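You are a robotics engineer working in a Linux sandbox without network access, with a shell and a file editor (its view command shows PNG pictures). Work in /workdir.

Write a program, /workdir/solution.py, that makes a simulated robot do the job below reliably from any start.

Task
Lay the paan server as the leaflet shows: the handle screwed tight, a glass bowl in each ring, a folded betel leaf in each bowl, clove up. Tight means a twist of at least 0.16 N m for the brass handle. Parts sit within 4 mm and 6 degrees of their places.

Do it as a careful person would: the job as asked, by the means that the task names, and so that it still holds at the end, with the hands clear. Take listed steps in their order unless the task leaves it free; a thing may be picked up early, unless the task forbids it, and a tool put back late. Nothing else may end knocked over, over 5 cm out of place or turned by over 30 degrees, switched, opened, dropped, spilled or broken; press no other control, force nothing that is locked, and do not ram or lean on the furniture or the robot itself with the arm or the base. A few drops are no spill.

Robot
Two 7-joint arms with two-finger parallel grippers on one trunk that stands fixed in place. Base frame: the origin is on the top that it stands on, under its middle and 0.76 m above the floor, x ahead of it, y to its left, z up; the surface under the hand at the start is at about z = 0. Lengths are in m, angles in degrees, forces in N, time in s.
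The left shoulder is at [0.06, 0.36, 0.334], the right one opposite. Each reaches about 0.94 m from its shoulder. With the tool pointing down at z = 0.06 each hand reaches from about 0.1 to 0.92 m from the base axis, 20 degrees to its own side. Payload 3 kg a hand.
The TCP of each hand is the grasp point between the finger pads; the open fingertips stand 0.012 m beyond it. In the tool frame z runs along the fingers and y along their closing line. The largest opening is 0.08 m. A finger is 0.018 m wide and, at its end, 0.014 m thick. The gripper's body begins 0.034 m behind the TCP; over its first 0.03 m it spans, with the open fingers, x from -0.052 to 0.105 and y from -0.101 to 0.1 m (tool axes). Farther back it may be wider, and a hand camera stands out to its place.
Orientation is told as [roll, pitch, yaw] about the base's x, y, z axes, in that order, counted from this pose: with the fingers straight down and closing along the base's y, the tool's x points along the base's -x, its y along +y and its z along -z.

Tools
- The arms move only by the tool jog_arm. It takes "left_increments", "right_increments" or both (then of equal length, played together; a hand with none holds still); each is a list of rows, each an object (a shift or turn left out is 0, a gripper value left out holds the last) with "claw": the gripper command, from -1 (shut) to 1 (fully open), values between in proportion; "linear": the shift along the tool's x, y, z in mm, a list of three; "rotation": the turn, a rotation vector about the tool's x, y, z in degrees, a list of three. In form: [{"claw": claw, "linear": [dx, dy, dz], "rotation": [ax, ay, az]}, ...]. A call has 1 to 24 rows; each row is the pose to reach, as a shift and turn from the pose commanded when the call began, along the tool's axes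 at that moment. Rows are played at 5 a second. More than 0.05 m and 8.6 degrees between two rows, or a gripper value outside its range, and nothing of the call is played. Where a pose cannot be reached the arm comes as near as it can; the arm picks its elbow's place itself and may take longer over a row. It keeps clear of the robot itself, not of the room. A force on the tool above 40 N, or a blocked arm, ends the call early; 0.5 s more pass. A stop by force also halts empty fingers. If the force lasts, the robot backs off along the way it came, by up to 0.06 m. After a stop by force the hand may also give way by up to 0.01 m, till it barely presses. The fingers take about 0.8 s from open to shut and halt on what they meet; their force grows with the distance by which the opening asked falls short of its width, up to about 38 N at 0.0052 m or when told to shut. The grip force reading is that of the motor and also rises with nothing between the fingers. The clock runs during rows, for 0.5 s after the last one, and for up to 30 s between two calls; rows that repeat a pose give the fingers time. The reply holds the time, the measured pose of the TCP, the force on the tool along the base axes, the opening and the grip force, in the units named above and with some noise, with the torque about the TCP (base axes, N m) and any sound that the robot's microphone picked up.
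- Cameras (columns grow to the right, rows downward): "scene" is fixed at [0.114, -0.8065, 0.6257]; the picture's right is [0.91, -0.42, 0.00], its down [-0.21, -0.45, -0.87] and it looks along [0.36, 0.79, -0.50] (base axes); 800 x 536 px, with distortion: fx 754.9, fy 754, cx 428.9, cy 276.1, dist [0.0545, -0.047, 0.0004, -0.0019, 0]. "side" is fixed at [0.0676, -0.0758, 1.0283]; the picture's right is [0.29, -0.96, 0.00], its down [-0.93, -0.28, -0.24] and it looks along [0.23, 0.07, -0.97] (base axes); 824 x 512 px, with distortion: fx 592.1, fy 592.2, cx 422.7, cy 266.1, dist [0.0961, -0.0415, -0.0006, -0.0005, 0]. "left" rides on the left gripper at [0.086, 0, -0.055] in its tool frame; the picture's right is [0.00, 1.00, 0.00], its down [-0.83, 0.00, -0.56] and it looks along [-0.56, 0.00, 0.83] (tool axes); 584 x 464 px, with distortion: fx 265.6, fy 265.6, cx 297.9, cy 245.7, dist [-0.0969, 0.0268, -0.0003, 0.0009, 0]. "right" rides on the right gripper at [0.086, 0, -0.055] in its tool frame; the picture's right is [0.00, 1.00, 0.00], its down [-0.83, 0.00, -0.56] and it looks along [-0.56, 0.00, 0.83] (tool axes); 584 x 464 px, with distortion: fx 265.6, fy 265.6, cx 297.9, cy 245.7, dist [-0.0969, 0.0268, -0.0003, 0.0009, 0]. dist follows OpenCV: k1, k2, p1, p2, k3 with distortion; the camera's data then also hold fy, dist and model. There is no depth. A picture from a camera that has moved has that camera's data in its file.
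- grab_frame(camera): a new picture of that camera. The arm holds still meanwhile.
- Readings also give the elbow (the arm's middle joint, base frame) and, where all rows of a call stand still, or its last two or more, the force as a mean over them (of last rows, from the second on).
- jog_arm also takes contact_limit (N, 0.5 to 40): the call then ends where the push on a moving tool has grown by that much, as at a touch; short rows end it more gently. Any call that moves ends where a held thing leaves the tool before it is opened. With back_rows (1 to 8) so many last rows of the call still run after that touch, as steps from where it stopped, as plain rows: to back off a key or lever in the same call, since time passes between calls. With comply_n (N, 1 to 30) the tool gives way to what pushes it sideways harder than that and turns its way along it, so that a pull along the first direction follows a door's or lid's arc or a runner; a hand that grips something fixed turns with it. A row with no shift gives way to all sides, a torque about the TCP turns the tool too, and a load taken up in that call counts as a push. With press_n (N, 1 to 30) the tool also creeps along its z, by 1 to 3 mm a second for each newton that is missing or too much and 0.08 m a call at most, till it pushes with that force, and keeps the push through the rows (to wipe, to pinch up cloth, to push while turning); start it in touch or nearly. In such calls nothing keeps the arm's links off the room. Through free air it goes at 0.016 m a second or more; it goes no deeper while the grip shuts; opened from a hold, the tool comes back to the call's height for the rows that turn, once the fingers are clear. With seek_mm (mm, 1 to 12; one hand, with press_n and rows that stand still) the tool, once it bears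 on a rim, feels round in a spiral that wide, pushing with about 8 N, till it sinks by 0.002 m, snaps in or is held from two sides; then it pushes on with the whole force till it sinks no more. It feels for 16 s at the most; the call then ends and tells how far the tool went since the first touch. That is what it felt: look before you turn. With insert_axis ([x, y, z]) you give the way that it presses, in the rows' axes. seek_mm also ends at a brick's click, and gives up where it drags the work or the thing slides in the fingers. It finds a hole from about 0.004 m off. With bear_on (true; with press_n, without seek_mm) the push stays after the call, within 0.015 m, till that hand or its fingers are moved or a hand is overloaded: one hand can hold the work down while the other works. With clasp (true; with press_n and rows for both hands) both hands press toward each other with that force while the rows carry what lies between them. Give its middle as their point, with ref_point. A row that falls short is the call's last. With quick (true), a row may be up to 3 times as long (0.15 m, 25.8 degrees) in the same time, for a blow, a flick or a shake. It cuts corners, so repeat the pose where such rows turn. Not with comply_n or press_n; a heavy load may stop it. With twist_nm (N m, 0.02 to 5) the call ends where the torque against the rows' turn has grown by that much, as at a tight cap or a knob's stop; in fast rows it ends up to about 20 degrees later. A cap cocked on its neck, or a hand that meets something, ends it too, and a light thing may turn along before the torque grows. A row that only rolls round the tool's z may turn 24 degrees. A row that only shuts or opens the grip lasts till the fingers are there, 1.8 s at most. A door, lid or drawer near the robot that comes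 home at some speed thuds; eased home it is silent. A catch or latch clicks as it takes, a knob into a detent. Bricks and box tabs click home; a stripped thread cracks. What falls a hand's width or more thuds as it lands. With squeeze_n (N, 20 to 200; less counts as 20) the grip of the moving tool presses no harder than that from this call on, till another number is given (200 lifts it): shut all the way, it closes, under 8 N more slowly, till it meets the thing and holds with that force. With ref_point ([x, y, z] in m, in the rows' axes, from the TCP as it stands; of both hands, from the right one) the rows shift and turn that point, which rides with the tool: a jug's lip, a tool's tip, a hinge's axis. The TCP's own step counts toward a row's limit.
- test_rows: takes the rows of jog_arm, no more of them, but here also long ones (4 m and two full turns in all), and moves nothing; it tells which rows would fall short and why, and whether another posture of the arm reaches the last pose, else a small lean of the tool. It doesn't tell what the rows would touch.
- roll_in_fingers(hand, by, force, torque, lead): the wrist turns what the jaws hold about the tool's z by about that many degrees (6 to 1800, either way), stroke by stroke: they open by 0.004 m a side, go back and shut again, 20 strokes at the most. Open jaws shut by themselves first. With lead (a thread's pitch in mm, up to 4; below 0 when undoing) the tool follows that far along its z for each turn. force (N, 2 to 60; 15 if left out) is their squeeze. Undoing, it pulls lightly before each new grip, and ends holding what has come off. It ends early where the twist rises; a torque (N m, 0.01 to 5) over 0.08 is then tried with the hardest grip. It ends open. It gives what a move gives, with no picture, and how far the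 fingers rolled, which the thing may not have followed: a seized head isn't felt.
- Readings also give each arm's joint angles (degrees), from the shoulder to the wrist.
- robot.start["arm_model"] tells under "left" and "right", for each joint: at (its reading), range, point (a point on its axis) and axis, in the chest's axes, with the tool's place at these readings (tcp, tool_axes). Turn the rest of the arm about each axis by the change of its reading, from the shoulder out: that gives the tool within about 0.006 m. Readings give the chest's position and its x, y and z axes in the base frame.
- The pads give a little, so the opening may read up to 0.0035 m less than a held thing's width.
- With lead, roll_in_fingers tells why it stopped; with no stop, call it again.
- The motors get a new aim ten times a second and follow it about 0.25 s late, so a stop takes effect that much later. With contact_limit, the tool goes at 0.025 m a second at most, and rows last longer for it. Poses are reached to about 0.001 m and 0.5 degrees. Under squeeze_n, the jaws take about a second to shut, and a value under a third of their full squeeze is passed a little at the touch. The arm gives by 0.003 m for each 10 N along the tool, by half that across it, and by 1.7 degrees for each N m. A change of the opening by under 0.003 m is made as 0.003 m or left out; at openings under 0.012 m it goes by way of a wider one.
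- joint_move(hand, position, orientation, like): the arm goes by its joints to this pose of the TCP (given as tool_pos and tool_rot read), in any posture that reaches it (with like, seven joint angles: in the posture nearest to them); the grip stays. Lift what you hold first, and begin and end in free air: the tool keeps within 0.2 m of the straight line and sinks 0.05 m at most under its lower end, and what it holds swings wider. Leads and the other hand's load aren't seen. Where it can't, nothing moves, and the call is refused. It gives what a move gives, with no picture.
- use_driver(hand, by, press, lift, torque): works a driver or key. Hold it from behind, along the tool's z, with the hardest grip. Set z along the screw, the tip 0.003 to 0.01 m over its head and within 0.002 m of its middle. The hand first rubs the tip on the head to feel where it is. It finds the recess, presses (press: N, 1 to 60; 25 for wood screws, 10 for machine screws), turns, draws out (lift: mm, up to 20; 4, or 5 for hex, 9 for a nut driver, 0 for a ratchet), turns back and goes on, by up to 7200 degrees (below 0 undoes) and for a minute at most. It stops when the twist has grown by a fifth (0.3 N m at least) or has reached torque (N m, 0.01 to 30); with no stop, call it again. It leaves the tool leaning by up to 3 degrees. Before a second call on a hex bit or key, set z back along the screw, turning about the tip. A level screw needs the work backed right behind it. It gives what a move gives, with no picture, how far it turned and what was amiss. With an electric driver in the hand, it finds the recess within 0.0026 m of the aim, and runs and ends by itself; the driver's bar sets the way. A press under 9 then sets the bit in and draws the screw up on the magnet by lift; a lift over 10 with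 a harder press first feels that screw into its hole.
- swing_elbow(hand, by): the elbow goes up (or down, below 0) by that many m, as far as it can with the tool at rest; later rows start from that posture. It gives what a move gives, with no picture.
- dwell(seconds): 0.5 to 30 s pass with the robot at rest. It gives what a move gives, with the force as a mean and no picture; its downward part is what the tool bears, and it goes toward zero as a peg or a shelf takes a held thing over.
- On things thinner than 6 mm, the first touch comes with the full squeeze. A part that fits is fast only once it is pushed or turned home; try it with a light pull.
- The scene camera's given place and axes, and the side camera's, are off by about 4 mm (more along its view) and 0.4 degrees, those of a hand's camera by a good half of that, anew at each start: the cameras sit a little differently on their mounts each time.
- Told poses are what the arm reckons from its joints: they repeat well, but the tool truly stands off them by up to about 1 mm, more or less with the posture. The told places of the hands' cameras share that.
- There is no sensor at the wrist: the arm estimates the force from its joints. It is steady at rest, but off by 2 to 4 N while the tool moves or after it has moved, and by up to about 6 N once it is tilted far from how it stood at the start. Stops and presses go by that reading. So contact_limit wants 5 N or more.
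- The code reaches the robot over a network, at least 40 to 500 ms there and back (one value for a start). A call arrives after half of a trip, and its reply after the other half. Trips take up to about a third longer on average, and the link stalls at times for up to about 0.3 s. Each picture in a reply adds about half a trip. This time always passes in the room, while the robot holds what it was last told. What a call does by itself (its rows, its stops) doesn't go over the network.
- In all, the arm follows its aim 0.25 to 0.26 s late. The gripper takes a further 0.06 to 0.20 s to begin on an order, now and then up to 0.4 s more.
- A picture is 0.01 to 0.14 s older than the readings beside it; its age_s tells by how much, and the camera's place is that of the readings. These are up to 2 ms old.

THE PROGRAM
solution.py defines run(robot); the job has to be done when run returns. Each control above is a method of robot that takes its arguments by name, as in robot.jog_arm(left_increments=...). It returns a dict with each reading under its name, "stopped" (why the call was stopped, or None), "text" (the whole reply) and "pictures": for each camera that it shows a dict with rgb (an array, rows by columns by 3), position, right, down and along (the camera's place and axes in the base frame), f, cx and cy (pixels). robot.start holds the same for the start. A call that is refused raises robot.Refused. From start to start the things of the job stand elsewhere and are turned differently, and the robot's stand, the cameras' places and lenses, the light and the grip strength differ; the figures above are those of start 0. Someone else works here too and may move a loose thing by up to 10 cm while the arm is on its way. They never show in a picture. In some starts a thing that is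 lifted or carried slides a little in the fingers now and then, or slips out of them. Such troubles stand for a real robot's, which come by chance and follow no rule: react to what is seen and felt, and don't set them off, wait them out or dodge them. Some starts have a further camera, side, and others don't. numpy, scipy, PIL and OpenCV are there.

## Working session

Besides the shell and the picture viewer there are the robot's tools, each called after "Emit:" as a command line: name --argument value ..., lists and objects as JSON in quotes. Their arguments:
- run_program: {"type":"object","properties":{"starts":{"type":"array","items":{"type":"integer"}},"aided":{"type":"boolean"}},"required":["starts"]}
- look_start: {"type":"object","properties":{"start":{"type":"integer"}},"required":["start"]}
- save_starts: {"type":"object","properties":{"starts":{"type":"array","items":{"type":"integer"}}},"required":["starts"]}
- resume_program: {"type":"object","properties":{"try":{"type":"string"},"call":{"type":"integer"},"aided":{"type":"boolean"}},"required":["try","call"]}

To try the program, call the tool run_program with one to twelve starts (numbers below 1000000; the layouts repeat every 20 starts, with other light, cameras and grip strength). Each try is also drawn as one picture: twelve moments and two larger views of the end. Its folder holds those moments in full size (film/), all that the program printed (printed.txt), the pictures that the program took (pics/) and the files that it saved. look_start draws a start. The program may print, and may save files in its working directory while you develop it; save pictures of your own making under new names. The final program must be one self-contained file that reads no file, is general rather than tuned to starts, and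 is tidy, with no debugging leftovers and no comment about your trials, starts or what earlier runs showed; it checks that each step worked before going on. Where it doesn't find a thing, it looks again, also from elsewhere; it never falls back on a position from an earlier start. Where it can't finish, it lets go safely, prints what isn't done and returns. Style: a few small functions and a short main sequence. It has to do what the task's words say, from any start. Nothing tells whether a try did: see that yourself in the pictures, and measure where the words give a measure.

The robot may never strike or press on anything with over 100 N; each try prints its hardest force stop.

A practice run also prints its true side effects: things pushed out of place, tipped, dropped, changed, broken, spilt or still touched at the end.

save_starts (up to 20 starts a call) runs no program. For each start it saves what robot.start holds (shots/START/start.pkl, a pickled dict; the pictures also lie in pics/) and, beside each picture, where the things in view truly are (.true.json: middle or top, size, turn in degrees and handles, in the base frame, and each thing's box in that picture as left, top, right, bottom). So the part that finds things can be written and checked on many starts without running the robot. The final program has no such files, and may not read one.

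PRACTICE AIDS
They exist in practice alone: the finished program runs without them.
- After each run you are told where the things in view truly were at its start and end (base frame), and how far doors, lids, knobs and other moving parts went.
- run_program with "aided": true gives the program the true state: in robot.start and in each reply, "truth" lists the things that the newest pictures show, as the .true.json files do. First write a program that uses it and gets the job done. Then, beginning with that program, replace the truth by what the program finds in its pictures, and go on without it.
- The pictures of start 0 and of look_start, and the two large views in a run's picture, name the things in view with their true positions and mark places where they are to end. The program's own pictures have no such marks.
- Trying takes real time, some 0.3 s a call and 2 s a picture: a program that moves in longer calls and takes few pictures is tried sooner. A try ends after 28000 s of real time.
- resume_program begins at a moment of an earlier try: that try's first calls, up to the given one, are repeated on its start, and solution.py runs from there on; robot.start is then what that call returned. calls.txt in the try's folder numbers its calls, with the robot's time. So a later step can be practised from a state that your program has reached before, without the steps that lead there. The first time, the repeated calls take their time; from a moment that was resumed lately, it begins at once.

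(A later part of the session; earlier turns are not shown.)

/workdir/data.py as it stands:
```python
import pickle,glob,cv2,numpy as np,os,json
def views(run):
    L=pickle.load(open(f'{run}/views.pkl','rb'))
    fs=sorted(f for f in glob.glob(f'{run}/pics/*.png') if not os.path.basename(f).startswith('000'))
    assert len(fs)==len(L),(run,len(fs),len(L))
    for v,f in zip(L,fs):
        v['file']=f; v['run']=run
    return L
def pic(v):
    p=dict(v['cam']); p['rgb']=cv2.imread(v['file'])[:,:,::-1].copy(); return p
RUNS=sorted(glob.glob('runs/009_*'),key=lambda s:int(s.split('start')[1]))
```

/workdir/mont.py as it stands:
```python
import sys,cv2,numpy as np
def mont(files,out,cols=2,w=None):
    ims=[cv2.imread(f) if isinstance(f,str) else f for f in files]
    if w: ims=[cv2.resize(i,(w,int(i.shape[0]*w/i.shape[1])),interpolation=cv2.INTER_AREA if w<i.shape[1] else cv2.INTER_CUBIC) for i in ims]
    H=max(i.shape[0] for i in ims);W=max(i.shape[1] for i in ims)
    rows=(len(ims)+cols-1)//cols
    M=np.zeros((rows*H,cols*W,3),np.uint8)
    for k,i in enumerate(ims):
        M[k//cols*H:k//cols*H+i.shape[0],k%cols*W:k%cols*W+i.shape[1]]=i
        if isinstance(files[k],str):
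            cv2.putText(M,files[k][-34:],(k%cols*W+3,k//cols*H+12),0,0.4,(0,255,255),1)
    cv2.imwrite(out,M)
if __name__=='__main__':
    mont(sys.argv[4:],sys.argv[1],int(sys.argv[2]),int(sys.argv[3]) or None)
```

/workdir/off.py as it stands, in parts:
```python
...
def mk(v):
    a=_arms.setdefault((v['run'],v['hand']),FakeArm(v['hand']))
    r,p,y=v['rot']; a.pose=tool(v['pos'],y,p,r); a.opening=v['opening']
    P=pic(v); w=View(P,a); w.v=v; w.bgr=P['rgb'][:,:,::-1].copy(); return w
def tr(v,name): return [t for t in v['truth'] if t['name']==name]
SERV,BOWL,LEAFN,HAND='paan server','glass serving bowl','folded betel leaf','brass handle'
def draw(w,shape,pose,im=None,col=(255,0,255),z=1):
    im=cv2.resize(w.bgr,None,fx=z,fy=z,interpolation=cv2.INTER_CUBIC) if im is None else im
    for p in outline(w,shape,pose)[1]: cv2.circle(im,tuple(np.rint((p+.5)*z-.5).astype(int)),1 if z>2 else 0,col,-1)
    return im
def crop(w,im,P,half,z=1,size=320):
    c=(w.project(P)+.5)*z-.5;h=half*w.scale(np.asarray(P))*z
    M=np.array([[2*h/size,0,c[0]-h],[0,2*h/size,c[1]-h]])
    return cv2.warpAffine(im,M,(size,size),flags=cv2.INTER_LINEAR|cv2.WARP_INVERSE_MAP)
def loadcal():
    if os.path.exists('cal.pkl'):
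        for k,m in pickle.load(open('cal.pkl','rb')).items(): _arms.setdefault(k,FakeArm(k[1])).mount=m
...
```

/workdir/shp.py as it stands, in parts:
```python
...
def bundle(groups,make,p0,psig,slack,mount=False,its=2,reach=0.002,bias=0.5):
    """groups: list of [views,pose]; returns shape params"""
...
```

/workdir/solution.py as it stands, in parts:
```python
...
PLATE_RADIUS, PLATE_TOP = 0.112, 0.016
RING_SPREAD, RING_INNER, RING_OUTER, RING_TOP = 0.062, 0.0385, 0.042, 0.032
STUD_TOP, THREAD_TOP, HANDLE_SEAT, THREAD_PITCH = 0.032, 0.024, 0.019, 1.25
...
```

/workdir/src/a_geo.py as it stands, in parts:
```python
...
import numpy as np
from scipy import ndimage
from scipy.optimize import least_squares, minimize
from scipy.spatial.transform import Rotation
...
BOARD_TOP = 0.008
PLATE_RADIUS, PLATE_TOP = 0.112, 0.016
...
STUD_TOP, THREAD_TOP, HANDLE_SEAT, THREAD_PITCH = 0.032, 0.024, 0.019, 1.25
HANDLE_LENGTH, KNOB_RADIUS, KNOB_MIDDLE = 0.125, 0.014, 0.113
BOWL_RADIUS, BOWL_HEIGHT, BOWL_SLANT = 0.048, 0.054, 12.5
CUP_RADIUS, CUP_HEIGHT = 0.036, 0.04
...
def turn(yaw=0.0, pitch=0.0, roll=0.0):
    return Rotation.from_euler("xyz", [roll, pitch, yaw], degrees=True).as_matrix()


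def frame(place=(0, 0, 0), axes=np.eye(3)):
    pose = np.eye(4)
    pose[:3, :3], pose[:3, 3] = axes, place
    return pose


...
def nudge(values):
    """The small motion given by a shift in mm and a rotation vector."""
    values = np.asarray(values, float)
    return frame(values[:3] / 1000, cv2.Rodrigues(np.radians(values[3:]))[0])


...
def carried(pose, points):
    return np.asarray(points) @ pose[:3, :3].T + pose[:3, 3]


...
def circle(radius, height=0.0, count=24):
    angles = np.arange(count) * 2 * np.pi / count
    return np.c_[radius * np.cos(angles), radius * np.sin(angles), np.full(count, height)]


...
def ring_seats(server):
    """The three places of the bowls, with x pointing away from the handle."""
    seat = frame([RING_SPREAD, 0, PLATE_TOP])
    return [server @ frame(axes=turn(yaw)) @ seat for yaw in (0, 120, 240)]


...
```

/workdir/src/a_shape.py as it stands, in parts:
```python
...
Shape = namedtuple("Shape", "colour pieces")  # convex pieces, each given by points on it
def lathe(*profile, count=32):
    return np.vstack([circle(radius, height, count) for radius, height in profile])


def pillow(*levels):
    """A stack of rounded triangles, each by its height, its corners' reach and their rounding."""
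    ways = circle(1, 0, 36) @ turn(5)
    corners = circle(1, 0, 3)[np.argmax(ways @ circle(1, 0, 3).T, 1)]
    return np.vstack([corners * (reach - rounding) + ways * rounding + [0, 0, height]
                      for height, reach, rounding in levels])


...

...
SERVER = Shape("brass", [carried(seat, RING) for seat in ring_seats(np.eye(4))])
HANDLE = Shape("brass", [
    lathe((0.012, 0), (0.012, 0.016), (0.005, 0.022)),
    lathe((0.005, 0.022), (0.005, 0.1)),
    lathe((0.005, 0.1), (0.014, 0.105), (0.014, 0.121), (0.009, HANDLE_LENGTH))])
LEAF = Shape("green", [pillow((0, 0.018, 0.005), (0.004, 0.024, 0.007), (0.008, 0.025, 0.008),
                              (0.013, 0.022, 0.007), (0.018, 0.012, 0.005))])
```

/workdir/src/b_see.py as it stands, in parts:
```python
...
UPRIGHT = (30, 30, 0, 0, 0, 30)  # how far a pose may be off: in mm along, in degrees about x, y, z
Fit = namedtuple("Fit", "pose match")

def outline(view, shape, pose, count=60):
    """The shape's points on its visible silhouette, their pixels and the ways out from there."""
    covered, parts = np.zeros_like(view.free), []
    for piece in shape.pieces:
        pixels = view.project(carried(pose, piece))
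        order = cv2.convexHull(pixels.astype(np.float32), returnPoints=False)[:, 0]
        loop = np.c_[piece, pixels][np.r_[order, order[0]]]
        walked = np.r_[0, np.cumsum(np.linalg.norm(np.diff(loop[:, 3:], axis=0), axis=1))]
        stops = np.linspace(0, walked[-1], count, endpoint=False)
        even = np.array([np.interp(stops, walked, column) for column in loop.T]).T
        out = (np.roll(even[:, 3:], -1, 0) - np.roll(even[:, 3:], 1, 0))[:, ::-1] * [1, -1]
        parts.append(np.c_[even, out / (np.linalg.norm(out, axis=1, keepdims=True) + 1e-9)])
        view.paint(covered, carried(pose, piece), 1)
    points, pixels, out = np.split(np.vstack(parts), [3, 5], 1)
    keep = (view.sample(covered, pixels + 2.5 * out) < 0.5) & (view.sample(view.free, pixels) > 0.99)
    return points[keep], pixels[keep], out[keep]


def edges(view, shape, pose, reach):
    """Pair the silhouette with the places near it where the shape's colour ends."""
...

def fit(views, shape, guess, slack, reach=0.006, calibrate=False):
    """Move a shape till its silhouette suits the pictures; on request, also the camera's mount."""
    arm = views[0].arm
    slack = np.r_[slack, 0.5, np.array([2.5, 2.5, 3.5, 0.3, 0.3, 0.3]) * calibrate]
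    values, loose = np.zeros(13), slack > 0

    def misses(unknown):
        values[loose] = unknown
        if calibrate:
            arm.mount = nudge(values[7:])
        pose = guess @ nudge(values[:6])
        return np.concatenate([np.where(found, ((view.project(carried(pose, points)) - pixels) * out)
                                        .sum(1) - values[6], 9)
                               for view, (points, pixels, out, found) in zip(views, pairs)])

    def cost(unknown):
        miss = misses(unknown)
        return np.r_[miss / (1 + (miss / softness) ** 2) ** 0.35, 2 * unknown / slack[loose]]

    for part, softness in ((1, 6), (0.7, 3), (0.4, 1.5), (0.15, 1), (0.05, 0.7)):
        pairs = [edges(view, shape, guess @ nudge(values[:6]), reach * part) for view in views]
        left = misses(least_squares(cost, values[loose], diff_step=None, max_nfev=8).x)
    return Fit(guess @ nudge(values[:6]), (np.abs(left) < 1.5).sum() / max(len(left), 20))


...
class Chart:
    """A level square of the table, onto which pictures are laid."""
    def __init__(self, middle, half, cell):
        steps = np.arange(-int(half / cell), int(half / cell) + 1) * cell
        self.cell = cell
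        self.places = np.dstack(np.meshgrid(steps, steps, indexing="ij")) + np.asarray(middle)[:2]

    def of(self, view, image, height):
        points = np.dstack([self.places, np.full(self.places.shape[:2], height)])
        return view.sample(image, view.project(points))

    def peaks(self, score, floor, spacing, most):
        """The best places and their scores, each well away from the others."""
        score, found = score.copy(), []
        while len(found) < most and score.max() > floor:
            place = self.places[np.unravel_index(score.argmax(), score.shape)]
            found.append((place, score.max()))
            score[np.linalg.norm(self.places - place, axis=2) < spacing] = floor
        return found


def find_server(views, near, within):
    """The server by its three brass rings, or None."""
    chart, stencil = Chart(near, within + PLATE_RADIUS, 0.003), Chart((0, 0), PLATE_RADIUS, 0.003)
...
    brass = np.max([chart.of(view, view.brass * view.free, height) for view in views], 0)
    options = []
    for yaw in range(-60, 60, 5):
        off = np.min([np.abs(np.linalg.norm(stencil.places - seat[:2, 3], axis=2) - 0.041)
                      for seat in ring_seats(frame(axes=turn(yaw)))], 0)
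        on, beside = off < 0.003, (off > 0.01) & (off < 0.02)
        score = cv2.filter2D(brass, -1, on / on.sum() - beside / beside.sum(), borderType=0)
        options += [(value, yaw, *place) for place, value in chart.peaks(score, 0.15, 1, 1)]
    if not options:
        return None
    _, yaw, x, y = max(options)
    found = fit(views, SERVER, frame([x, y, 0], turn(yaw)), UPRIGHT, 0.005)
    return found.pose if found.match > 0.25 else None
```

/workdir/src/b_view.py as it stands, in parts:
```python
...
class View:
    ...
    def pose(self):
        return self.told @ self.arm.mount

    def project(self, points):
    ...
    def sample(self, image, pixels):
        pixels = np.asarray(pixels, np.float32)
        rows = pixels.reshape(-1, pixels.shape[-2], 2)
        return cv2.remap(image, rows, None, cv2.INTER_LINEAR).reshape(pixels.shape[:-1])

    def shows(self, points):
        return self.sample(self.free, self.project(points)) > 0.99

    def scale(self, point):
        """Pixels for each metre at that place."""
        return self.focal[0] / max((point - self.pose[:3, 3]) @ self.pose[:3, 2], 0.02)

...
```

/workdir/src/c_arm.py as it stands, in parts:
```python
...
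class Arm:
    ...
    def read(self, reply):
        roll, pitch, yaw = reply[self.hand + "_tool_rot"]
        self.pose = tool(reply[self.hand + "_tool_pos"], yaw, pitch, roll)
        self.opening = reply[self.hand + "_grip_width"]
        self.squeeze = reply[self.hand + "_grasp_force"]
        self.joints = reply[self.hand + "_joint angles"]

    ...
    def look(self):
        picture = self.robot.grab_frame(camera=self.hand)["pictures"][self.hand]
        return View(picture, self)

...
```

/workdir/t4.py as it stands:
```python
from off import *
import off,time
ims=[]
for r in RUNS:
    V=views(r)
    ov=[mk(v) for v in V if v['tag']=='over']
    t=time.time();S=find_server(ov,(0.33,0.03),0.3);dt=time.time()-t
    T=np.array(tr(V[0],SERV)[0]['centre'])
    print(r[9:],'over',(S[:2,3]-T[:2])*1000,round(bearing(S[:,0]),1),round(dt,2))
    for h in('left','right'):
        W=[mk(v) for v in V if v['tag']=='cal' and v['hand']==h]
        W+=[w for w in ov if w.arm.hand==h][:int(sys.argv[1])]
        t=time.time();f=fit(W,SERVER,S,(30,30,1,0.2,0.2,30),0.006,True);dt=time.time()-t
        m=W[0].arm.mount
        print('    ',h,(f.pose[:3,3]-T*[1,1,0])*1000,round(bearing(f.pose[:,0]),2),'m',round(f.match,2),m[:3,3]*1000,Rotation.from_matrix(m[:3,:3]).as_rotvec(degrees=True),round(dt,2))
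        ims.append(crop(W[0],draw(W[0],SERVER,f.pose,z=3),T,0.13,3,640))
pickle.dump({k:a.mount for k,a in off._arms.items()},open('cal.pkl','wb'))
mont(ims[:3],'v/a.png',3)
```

```bash
cd /workdir; python3 - <<'E'
s=open('src/a_geo.py').read()
s=s.replace("RING_SPREAD, RING_INNER, RING_OUTER, RING_TOP = 0.062, 0.0385, 0.042, 0.032","RING_SPREAD, RING_RADIUS, RING_FOOT, RING_TOP = 0.063, 0.0426, 0.018, 0.0323")
open('src/a_geo.py','w').write(s)
s=open('src/a_shape.py').read()
s=s.replace("RING = lathe((RING_OUTER, 0), (RING_OUTER, RING_TOP - PLATE_TOP), count=48)","RING = lathe((RING_RADIUS, RING_FOOT - PLATE_TOP), (RING_RADIUS, RING_TOP - PLATE_TOP), count=48)")
open('src/a_shape.py','w').write(s)
s=open('src/b_see.py').read()
s=s.replace("height = (PLATE_TOP + RING_TOP) / 2","height = (RING_FOOT + RING_TOP) / 2").replace("axis=2) - 0.04)","axis=2) - 0.041)")
open('src/b_see.py','w').write(s)
E
python3 t4.py 1 | grep -v over | cut -c1-90 | head -8
cat > t6.py <<'E'
from shp import *
loadcal()
G=[];TT=[]
for r in RUNS:
    V=[v for v in views(r) if v['tag'] in('leaf','leafhover')]
    for h in('left','right'):
        W=[mk(v) for v in V if v['hand']==h]
        if not W: continue
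        seen={tuple(t['centre']):t for w in W for t in tr(w.v,LEAFN)}
        for c,t in seen.items():
            c=np.array(c)
            U=[w for w in W if w.shows(c+circle(.03)).all() and w.scale(c)>265/0.22 and any(x['centre']==t['centre'] for x in w.v['truth'])]
            if len(U)>=2 and t['tilt']<2:
                P=frame([c[0],c[1],t['foot_top_z'][0]],turn(t['yaw']))@frame([-0.004,0,0])
                G.append([U[:4],P]);TT.append(t)
print(len(G))
def make(p): return Shape('green',[pillow(*(p.reshape(-1,3)/1000))])
p,X=bundle(G,make,[0,18,5,4,24,7,8,25,8,13,22,7,18,12,5],5,(3,3,.3,.5,.5,3),False,3,0.004)
print(X[:,:7])
sh=make(p);ims=[]
for (W,P),x in list(zip(G,X))[::2]:
    for w in W[-2:]:
        Q=P@nudge(x[:6]);im=draw(w,sh,Q,z=4);cv2.circle(im,tuple(np.rint((w.project(carried(Q,[0,0,0.022]))+.5)*4-.5).astype(int)),2,(255,255,0),-1)
        ims.append(crop(w,im,carried(Q,[0,0,.01]),0.035,4))
mont(ims[:18],'v/a.png',6)
E
python3 t6.py
```

```text
     left [-0.65 -0.65 -0.49] 0.12 m 0.9 [-1.51  1.45 -2.31] [-0.08 -0.03  0.21] 0.16
     right [-1.16  0.67  0.01] 0.28 m 0.92 [0.33 0.82 0.11] [-0.26 -0.02  0.04] 0.15
     left [-1.24  0.32  0.13] -0.21 m 0.85 [ 0.56 -1.4  -1.  ] [-0.1   0.23 -0.06] 0.15
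     right [-0.89 -0.5  -0.48] -0.22 m 0.87 [ 0.51  0.29 -2.31] [-0.04  0.1  -0.25] 0.15
     left [-0.38 -0.16 -0.32] 0.08 m 0.9 [-3.62  1.58 -1.61] [-0.16 -0.12  0.02] 0.15
     right [-0.34 -0.19  0.06] 0.16 m 0.93 [ 1.18 -1.06 -1.77] [-0.21  0.04  0.13] 0.14
     left [-1.19 -1.35  0.29] 0.63 m 0.89 [ 1.15 -1.68  0.49] [-0.07  0.18 -0.1 ] 0.15
     right [-1.65 -0.72 -0.14] 1.02 m 0.91 [0.38 1.13 2.28] [-0.07 -0.03 -0.16] 0.15
31
rms 0.565 p [ 1.26 16.38  2.48  7.46 24.12  7.07 11.55 25.33  7.81 15.14 24.17  6.76 18.81 12.52  5.68]
 mean [-0.1   0.11 -0.    0.   -0.   -1.02  0.1   0.    0.    0.    0.    0.    0.  ]
 std  [0.61 0.95 0.13 0.07 0.06 0.41 0.2  0.   0.   0.   0.   0.   0.  ]
rms 0.492 p [ 1.25 16.6   2.18  7.69 24.38  7.26 11.73 25.53  7.86 15.07 24.52  6.94 19.31 14.87  6.33]
 mean [-0.11  0.12 -0.   -0.01 -0.01 -1.11  0.12  0.    0.    0.    0.    0.    0.  ]
 std  [0.61 0.96 0.14 0.06 0.08 0.33 0.19 0.   0.   0.   0.   0.   0.  ]
rms 0.483 p [ 1.5  16.87  2.34  7.72 24.39  7.37 11.8  25.54  7.87 14.93 24.61  7.02 19.57 15.38  5.5 ]
 mean [-0.12  0.12 -0.   -0.   -0.01 -1.13  0.11  0.    0.    0.    0.    0.    0.  ]
 std  [0.62 0.96 0.14 0.07 0.08 0.38 0.19 0.   0.   0.   0.   0.   0.  ]
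[[ 0.05 -0.99 -0.07 -0.06  0.1  -1.17  0.31]
 [-0.97 -0.13  0.04  0.09  0.06 -0.93  0.26]
 [-0.59  1.25 -0.14  0.05 -0.06 -0.99  0.08]
 [-1.05  0.7  -0.    0.07  0.14 -1.63 -0.03]
 [-0.63  0.97 -0.03  0.14 -0.15 -1.12  0.15]
 [-0.26  0.02 -0.05 -0.17 -0.06 -1.31  0.03]
 [-0.55 -0.24 -0.06  0.04  0.01 -1.44  0.11]
 [-0.88 -0.07  0.22 -0.02 -0.02 -1.06  0.01]
 [-0.06 -1.19  0.22  0.04  0.17 -1.48  0.24]
 [-0.46  0.28  0.02  0.05  0.08 -1.29  0.21]
 [ 0.18 -0.02  0.04 -0.03 -0.03 -1.37  0.34]
 [ 0.6  -0.37  0.07  0.01  0.   -1.24  0.14]
 [-0.01 -0.61  0.09  0.02  0.07 -1.26  0.46]
 [ 0.23  0.15  0.1  -0.01 -0.08 -1.18  0.33]
 [ 0.11 -0.68  0.   -0.02  0.09 -0.51  0.42]
 [ 1.06 -0.93  0.09 -0.05 -0.07 -1.56 -0.4 ]
 [ 0.13 -0.86 -0.22  0.03  0.08 -0.42 -0.01]
 [-0.87 -0.01 -0.3   0.1  -0.19 -1.63  0.26]
 [-0.06  0.39  0.1   0.06 -0.03 -1.43  0.31]
 [-0.23 -0.17  0.01 -0.09 -0.06 -1.43  0.15]
 [ 1.27  3.38 -0.09 -0.03  0.04 -0.13 -0.06]
 [-1.38  0.22 -0.05 -0.02 -0.07 -0.83 -0.03]
 [ 0.75  1.76 -0.04  0.03 -0.03 -0.27 -0.19]
 [ 0.14  1.7  -0.19 -0.06  0.04 -0.69 -0.13]
 [ 0.26  1.41 -0.33 -0.06 -0.11 -1.4  -0.1 ]
 [-0.82 -0.53  0.28  0.01 -0.04 -1.3   0.2 ]
 [ 0.45 -0.46  0.18 -0.1  -0.03 -1.06  0.13]
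 [-0.04 -0.16  0.07  0.08 -0.07 -1.09 -0.14]
 [-0.61 -0.16  0.   -0.03  0.02 -1.51  0.11]
 [ 0.17 -0.74 -0.07 -0.17 -0.03 -1.21  0.05]
 [ 0.51 -0.14  0.03 -0.03 -0.01 -1.11  0.15]]
```

View /workdir/v/a.png

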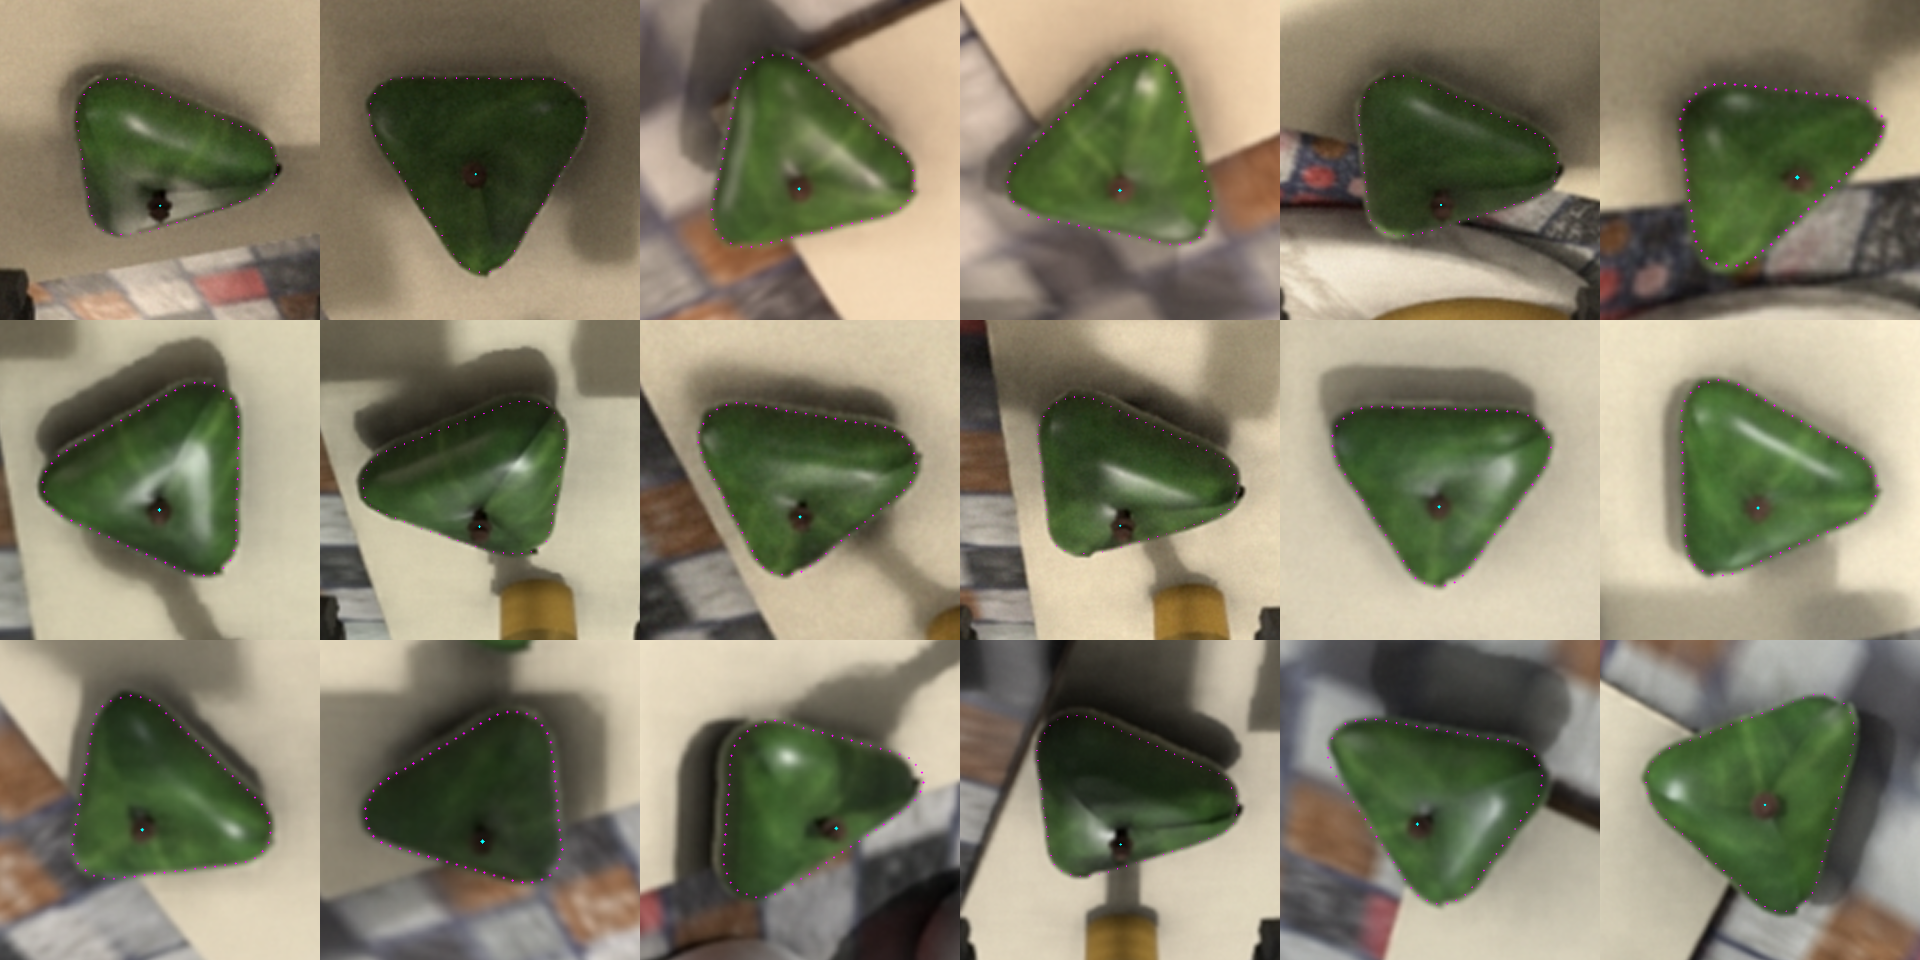

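```bash
cd /workdir; python3 - <<'E'
s=open('src/a_shape.py').read()
a=s.index('LEAF = Shape')
s=s[:a]+'''LEAF = Shape("green", [pillow((0.0008, 0.016, 0.003), (0.0077, 0.0244, 0.0074), (0.0118, 0.0255, 0.0079),
                              (0.015, 0.0246, 0.007), (0.0196, 0.0154, 0.0055)) @ turn(1.1)])
'''
open('src/a_shape.py','w').write(s)
E
cat > t7.py <<'E'
from shp import *
loadcal()
G=[]
for r in RUNS:
    V=views(r)
    for h in('left','right'):
        W=[mk(v) for v in V if v['hand']==h and tr(v,HAND)]
        if not W: continue
        t=tr(W[-1].v,HAND)[0];P=frame(t['centre'][:2]+[0.008])
        U=[w for w in W if w.shows(carried(P,[[0,0,0],[0,0,.06],[0,0,.12]])).all() and tr(w.v,HAND)[0]['centre']==t['centre']]
        if len(U)>=2: G.append([U[-4:],P])
print(len(G))
def make(p):
    r0,r1,z1,z2,rs,rs2,z3,r4,z4,r5,z5,r6,z6,r7,z7=p/1000
    return Shape('brass',[lathe((r0,0),(r1,z1),(rs,z2)),lathe((rs,z2),(rs2,z3)),lathe((rs2,z3),(r4,z4),(r5,z5),(r6,z6),(r7,z7))])
p,X=bundle(G,make,[12,12,16,22,5,5,98,13,105,14,113,12,121,6,125],4,(3,3,.3,.5,.5,0),False,3,0.003)
sh=make(p);ims=[]
for (W,P),x in list(zip(G,X))[::2]:
    for w in W[-2:]:
        Q=P@nudge(x[:6]);im=draw(w,sh,Q,z=4)
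        ims.append(crop(w,im,carried(Q,[0,0,.08]),0.07,4,480))
mont(ims[:8],'v/a.png',4)
E
python3 t7.py
```

```text
13
rms 0.483 p [ 11.42  11.69  16.57  22.     5.     4.57  97.23  12.56 101.47  13.4  112.86  13.22 121.98   6.   125.  ]
 mean [-0.5   0.01 -0.02 -0.04  0.09  0.    0.03  0.    0.    0.    0.    0.    0.  ]
 std  [0.49 0.76 0.11 0.07 0.11 0.   0.09 0.   0.   0.   0.   0.   0.  ]
rms 0.453 p [ 11.46  11.76  16.46  22.     5.     3.94  97.89  12.9  101.9   13.36 112.93  13.58 121.64   6.   125.  ]
 mean [-0.51 -0.   -0.01 -0.04  0.08  0.    0.04  0.    0.    0.    0.    0.    0.  ]
 std  [0.52 0.77 0.11 0.08 0.12 0.   0.09 0.   0.   0.   0.   0.   0.  ]
rms 0.482 p [ 11.46  11.76  16.42  22.     5.     2.92  97.68  13.   102.05  13.58 114.55  13.62 121.56   6.   125.  ]
 mean [-0.51 -0.01 -0.01 -0.05  0.08  0.    0.03  0.    0.    0.    0.    0.    0.  ]
 std  [0.51 0.77 0.12 0.08 0.12 0.   0.09 0.   0.   0.   0.   0.   0.  ]
```

View /workdir/v/a.png

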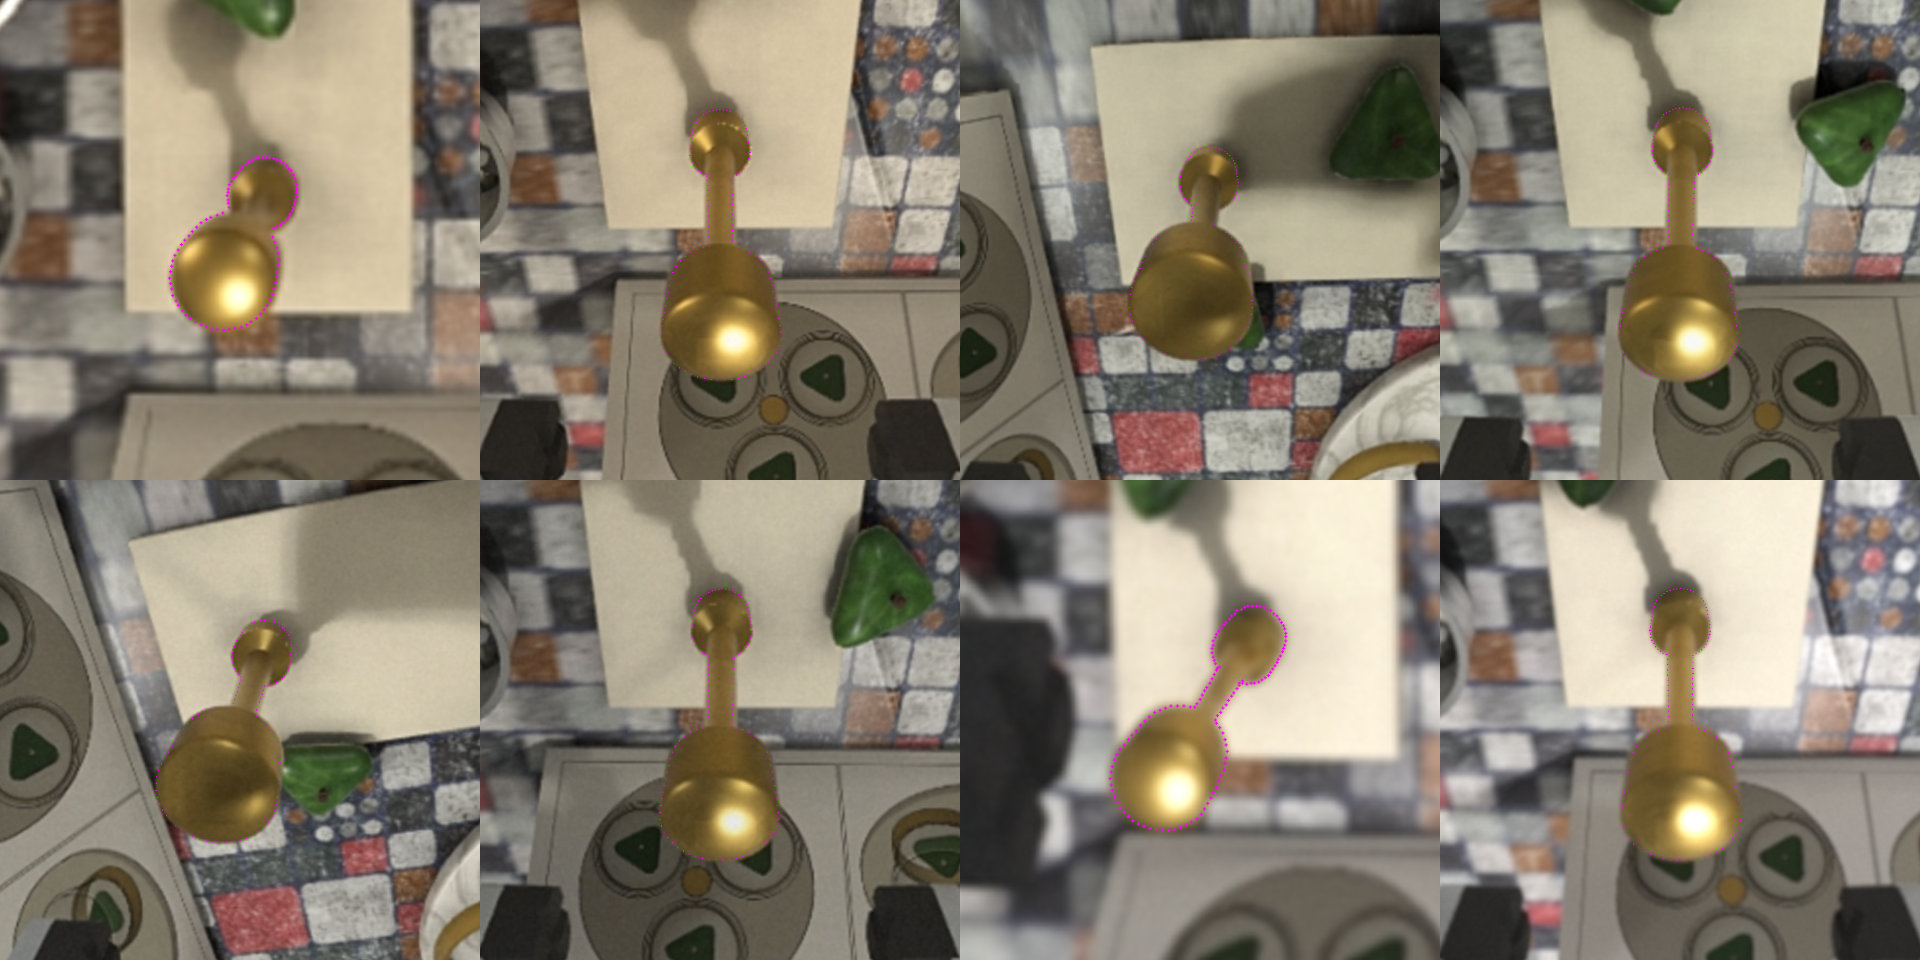

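```bash
cd /workdir; python3 - <<'E'
s=open('src/a_shape.py').read()
a=s.index('HANDLE = Shape');b=s.index('LEAF = Shape')
s=s[:a]+'''HANDLE = Shape("brass", [
    lathe((0.0116, 0), (0.0117, 0.0165), (0.005, 0.022)),
    lathe((0.005, 0.022), (0.005, 0.097)),
    lathe((0.005, 0.097), (0.013, 0.102), (0.0136, 0.1216), (0.006, HANDLE_LENGTH))])
BOWL = Shape("shade", [circle(RIM_RADIUS, RIM_HEIGHT, 120)])
'''+s[b:]
open('src/a_shape.py','w').write(s)
s=open('src/a_geo.py').read()
s=s.replace("BOWL_RADIUS, BOWL_HEIGHT, BOWL_SLANT = 0.048, 0.054, 12.5","BOWL_RADIUS, BOWL_HEIGHT, BOWL_SLANT, RIM_RADIUS, RIM_HEIGHT = 0.048, 0.054, 12.5, 0.0462, 0.053")
open('src/a_geo.py','w').write(s)
s=open('src/b_see.py').read()
a=s.index('def fit(')
s=s[:a]+'''def rim_edges(view, shape, pose, reach):
    """Pair a glass rim with the thin dark line near it."""
    points = shape.pieces[0]
    pixels = view.project(carried(pose, points))
    out, scale = square_to(pixels), np.array([view.scale(point) for point in carried(pose, points)])
    steps = np.arange(-reach - 0.005, reach + 0.005, 0.0004)
    lines = pixels[:, None] + steps[:, None] * (scale[:, None] * out)[:, None]
    shade, free = view.sample(view.shade, lines), view.sample(view.free, pixels) > 0.99
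    dark = np.tanh(8 * (shade[:, :-12] - shade[:, 6:-6])) + np.tanh(8 * (shade[:, 12:] - shade[:, 6:-6]))
    dark = ndimage.gaussian_filter(dark * free[:, None], (2.5, 1), mode=("wrap", "nearest"))
    best = np.argmax(dark * np.exp(-0.3 * (steps[6:-6] / steps[-7]) ** 2), 1)
    rows = np.arange(len(points))
    return [column[free] for column in (points, lines[rows, best + 6], out, dark[rows, best] > 0.5)]


'''+s[a:]
s=s.replace('''def outline(view''','''def square_to(loop):
    """Unit vectors across a closed line of pixels."""
    across = (np.roll(loop, -1, 0) - np.roll(loop, 1, 0))[:, ::-1] * [1, -1]
    return across / (np.linalg.norm(across, axis=1, keepdims=True) + 1e-9)


def outline(view''')
s=s.replace('''        out = (np.roll(even[:, 3:], -1, 0) - np.roll(even[:, 3:], 1, 0))[:, ::-1] * [1, -1]
        parts.append(np.c_[even, out / (np.linalg.norm(out, axis=1, keepdims=True) + 1e-9)])
''','''        parts.append(np.c_[even, square_to(even[:, 3:])])
''')
s=s.replace('''    arm = views[0].arm
''','''    arm, pair = views[0].arm, rim_edges if shape is BOWL else edges
''').replace("pairs = [edges(view","pairs = [pair(view").replace(", diff_step=None","")
a=s.index('def find_server')
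s=s[:a]+'''def find_brass(views, shape, core, beside, stances, slack, near, within):
    """Fit a shape wherever its core points fall on brass and the points beside it do not."""
    chart, layers, guesses = Chart(near, within + 0.11, 0.003), {}, []
    weights = np.r_[np.full(len(core), 1 / len(core)), np.full(len(beside), -1 / len(beside))]
    for stance in stances:
        probes, score = carried(stance, np.r_[core, beside]), 0
        for height in set(probes[:, 2].round(2)):
            if height not in layers:
                layers[height] = chart.blend(views, [view.brass for view in views], height)
            on_level = weights * (probes[:, 2].round(2) == height)
            stencil = np.histogram2d(*probes[:, :2].T, np.arange(-45.5, 46) * chart.cell, weights=on_level)[0]
            score = score + cv2.filter2D(layers[height], -1, stencil, borderType=cv2.BORDER_CONSTANT)
        guesses += [(value, frame([*place, 0]) @ stance)
                    for place, value in chart.peaks(score, within, 0.15, 0.03, 3)]
    guesses.sort(key=lambda guess: -guess[0])
    return best_of(fit(views, shape, guess, slack) for _, guess in guesses[:3])


def best_of(fits):
    return max(fits, key=lambda found: found.match, default=Fit(None, 0))


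def find_server(views, near, within):
    """The server, known by its three brass rings."""
    core, inside, outside = (np.vstack([carried(seat, circle(radius, 0.012, 60))
                                        for seat in ring_seats(np.eye(4))]) for radius in (0.041, 0.025, 0.055))
    stances = [frame(axes=turn(yaw)) for yaw in range(-60, 60, 5)]
    return find_brass(views, SERVER, core, np.r_[inside, outside], stances, UPRIGHT, near, within)


def find_handle(views, near, within):
    """The handle, standing or else lying."""
    core = np.outer([0.005, 0.012, 0.04, 0.06, 0.08, 0.104, 0.11, 0.118], [0, 0, 1])
    beside = np.r_[core + [0, 0.027, 0], core - [0, 0.027, 0]]
    standing = [frame([0, 0, BOARD_TOP])]
    found = find_brass(views, HANDLE, core, beside, standing, (30, 30, 4, 1, 1, 0), near, within)
    if found.match > 0.6:
        return found
    lying = [frame([0, 0, 0.02], turn(yaw, 90)) @ frame([0, 0, -0.06]) for yaw in range(0, 360, 8)]
    return best_of([found, find_brass(views, HANDLE, core, beside, lying, (10, 30, 30, 20, 10, 0), near, within)])


def find_rims(views, radius, height, near, within, most):
    """The middles of the best level circles of that size, with how round they look."""
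    chart, stencil = Chart(near, within + 0.06, 0.0012), Chart((0, 0), radius + 0.004, 0.0012)
    offsets = stencil.places @ [1, 1j]
    band = np.clip(2.5 - np.abs(np.abs(offsets) - radius) / 0.001, 0, 1)
    expected = band / band.sum() * np.exp(2j * np.angle(offsets))
    ways, seen = 0, 0
    for view in views:
        down, across = np.gradient(cv2.GaussianBlur(chart.of(view, view.shade, height), (0, 0), 0.7))
        slope, free = down + 1j * across, chart.of(view, view.free, height)
        ways, seen = ways + free * slope ** 2 / (np.abs(slope) ** 2 + 0.012 ** 2), seen + free
    score = signal.fftconvolve(ways / np.maximum(seen, 1), expected.conj(), "same").real
    return chart.peaks(score, within, 0.1, 1.8 * radius, most)
'''
s=s.replace('''    def peaks(self, score, floor, spacing, most):
        """The best places and their scores, each well away from the others."""
        score, found = score.copy(), []
''','''    def blend(self, views, images, height):
        total = sum(self.of(view, image * view.free, height) for view, image in zip(views, images))
        return total / np.maximum(sum(self.of(view, view.free, height) for view in views), 1)

    def peaks(self, score, within, floor, spacing, most):
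        """The best places and their scores, each well away from the others."""
        score, found = score * (np.linalg.norm(self.places - self.middle, axis=2) < within), []
''').replace('''        self.cell = cell
        self.places = np.dstack(np.meshgrid(steps, steps, indexing="ij")) + np.asarray(middle)[:2]''','''        self.middle, self.cell = np.asarray(middle)[:2], cell
        self.places = np.dstack(np.meshgrid(steps, steps, indexing="ij")) + self.middle''')
open('src/b_see.py','w').write(s)
s=open('src/a_geo.py').read()
s=s.replace("from scipy import ndimage","from scipy import ndimage, signal").replace("least_squares, minimize","least_squares")
open('src/a_geo.py','w').write(s)
E
cat > t8.py <<'E'
from off import *
import time
if len(sys.argv)>1: loadcal()
for r in RUNS:
    V=views(r)
    ov=[mk(v) for v in V if v['tag']=='over']
    tru=lambda n:np.array(list({tuple(t['centre']) for w in ov for t in tr(w.v,n)}))
    t=time.time();S=find_server(ov,(0.33,0.03),0.3);t1=time.time();H=find_handle(ov,S.pose[:2,3],0.45);t2=time.time()
    B=find_rims(ov[:1],RIM_RADIUS,0.061,S.pose[:2,3]+[0,.2],0.3,5);t3=time.time()
    B2=find_rims(ov,RIM_RADIUS,0.061,S.pose[:2,3]+[0,.2],0.3,5)
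    C=find_rims(ov[1:],0.035,0.04,S.pose[:2,3]+[0,-.3],0.25,5)
    e=lambda p,n:int(1000*np.linalg.norm(tru(n)[:,:2]-p,axis=1).min())
    cups=np.array([t['centre'][:2] for t in ov[1].v['truth'] if abs(t.get('size',[0,0,0])[2]-0.04)<0.003])
    print(r[9:],'S',e(S.pose[:2,3],SERV),round(S.match,2),'H',e(H.pose[:2,3],HAND),round(H.pose[2,3],3),round(H.match,2),'B',[(e(p,BOWL),int(100*s)) for p,s in B],[(e(p,BOWL),int(100*s)) for p,s in B2],'C',[(int(1000*np.linalg.norm(cups-p,axis=1).min()),int(100*s)) for p,s in C],np.diff([t,t1,t2,t3]))
E
python3 t8.py 1 | sed 's/, /,/g'; python3 t8.py | sed 's/, /,/g' | cut -c1-150
```

```text
start1 S 0 0.99 H 0 0.008 0.99 B [(1,69),(0,63),(174,56),(130,54),(230,49)] [(1,62),(0,57),(1,49),(193,37),(245,35)] C [(266,81),(4,76),(89,65),(2,61),(116,44)] [0.35 0.49 0.15]
start3 S 1 0.99 H 1 0.008 0.97 B [(1,69),(1,68),(1,52),(181,52),(232,49)] [(0,63),(1,63),(3,51),(220,44),(160,40)] C [(263,82),(4,73),(4,70),(4,67),(258,42)] [0.39 0.44 0.12]
start5 S 0 0.99 H 0 0.007 1.0 B [(0,68),(0,65),(183,51),(151,49),(234,42)] [(0,68),(0,65),(1,40),(164,39),(220,37)] C [(2,79),(1,78),(263,74),(2,73),(244,42)] [0.39 0.43 0.13]
start6 S 1 0.99 H 1 0.01 0.98 B [(2,66),(0,63),(128,59),(182,53),(170,49)] [(0,60),(2,59),(2,51),(170,50),(198,37)] C [(2,79),(252,75),(91,66),(3,60),(114,41)] [0.37 0.46 0.14]
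start7 S 0 0.99 H 0 0.008 1.0 B [(1,70),(1,64),(182,60),(133,52),(1,50)] [(0,67),(1,64),(0,54),(94,41),(253,37)] C [(264,78),(2,77),(2,66),(4,49),(168,45)] [0.37 0.48 0.14]
start8 S 1 0.98 H 1 0.009 1.0 B [(123,67),(168,65),(1,63),(0,58),(224,50)] [(1,57),(1,50),(0,48),(187,41),(243,39)] C [(270,80),(2,75),(87,63),(209,41),(254,39)] [0.39 0.45 0.14]
start10 S 1 0.99 H 1 0.009 0.97 B [(2,66),(0,60),(184,50),(233,47),(150,46)] [(2,66),(0,60),(266,39),(210,38),(164,37)] C [(261,83),(2,79),(3,77),(4,74),(245,45)] [0.38 0.44 0.14]
start12 S 0 0.99 H 0 0.008 1.0 B [(1,70),(0,67),(1,55),(135,52),(123,47)] [(1,66),(0,65),(1,59),(124,41),(91,40)] C [(1,78),(259,76),(2,62),(5,47),(240,41)] [0.37 0.44 0.12]
start13 S 0 0.99 H 1 0.008 0.98 B [(1,66),(1,64),(2,63),(134,55),(172,47)] [(1,61),(2,60),(2,58),(115,33),(146,31)] C [(2,81),(267,75),(89,74),(3,65),(116,50)] [0.37 0.41 0.13]
start14 S 1 0.99 H 0 0.008 1.0 B [(0,67),(0,61),(2,56),(172,53),(150,53)] [(0,64),(1,58),(1,56),(121,36),(255,36)] C [(266,79),(4,78),(89,66),(2,62),(117,49)] [0.36 0.43 0.12]
start15 S 1 0.99 H 2 0.007 0.97 B [(4,65),(1,62),(174,61),(130,59),(228,50)] [(2,61),(1,60),(2,48),(141,37),(254,36)] C [(265,81),(3,70),(90,52),(118,41),(203,40)] [0.37 0.42 0.13]
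start19 S 0 0.99 H 0 0.008 1.0 B [(1,73),(0,71),(1,61),(179,48),(103,48)] [(1,72),(0,70),(1,60),(220,40),(102,37)] C [(262,82),(2,76),(2,67),(2,66),(255,42)] [0.35 0.41 0.14]
start1 S 3 0.92 H 0 0.003 0.99 B [(2,69),(1,65),(171,53),(140,53),(227,48)] [(1,61),(2,56),(3,50),(140,34),(188,34)] C [(267,80),(3,76),(89,65),(4,63)
start3 S 2 0.99 H 3 0.008 0.97 B [(1,70),(2,68),(2,53),(183,51),(233,49)] [(1,63),(2,63),(5,51),(216,44),(162,40)] C [(261,81),(5,72),(5,71),(6,69),(2
start5 S 4 0.63 H 1 0.0 0.97 B [(5,68),(4,63),(178,50),(220,49),(122,40)] [(5,68),(4,63),(6,40),(167,35),(218,34)] C [(1,79),(3,78),(260,73),(2,71),(2
start6 S 2 0.7 H 2 0.012 0.98 B [(6,64),(4,64),(130,59),(185,54),(242,49)] [(1,55),(2,54),(1,45),(170,43),(205,39)] C [(1,81),(253,73),(90,68),(5,58),
start7 S 4 0.91 H 5 0.005 0.84 B [(4,70),(4,62),(183,55),(138,52),(6,50)] [(3,65),(4,61),(4,50),(185,47),(92,40)] C [(263,78),(5,77),(5,64),(4,51),(16
start8 S 3 0.69 H 3 0.012 0.72 B [(121,66),(167,63),(7,62),(6,57),(224,50)] [(6,49),(5,44),(2,44),(243,40),(216,36)] C [(269,80),(2,74),(87,64),(209,4
start10 S 5 0.99 H 6 0.01 0.96 B [(5,65),(5,60),(188,50),(153,49),(237,48)] [(5,65),(5,60),(270,38),(217,38),(167,36)] C [(257,82),(2,80),(7,78),(6,74
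start12 S 1 0.95 H 1 0.007 0.91 B [(3,68),(3,68),(3,56),(135,54),(177,48)] [(3,56),(3,54),(3,53),(94,41),(122,39)] C [(4,78),(257,75),(5,65),(4,50),(2
start13 S 0 0.99 H 1 0.007 0.98 B [(1,67),(1,65),(1,65),(135,54),(172,47)] [(1,61),(1,60),(2,57),(120,33),(144,31)] C [(2,80),(268,75),(88,74),(4,64),
start14 S 1 0.99 H 0 0.008 1.0 B [(0,68),(0,61),(1,55),(141,53),(172,53)] [(0,63),(0,59),(1,55),(120,37),(140,36)] C [(4,79),(266,79),(89,67),(2,60),(
start15 S 6 0.64 H 7 0.003 0.98 B [(1,65),(2,63),(174,63),(128,61),(228,52)] [(2,47),(2,45),(147,38),(254,36),(146,35)] C [(261,81),(7,69),(92,58),(19
start19 S 0 0.98 H 2 0.012 0.77 B [(3,73),(5,67),(3,63),(181,56),(135,47)] [(2,70),(3,58),(2,55),(225,38),(259,37)] C [(262,81),(4,76),(4,70),(3,66),(
```

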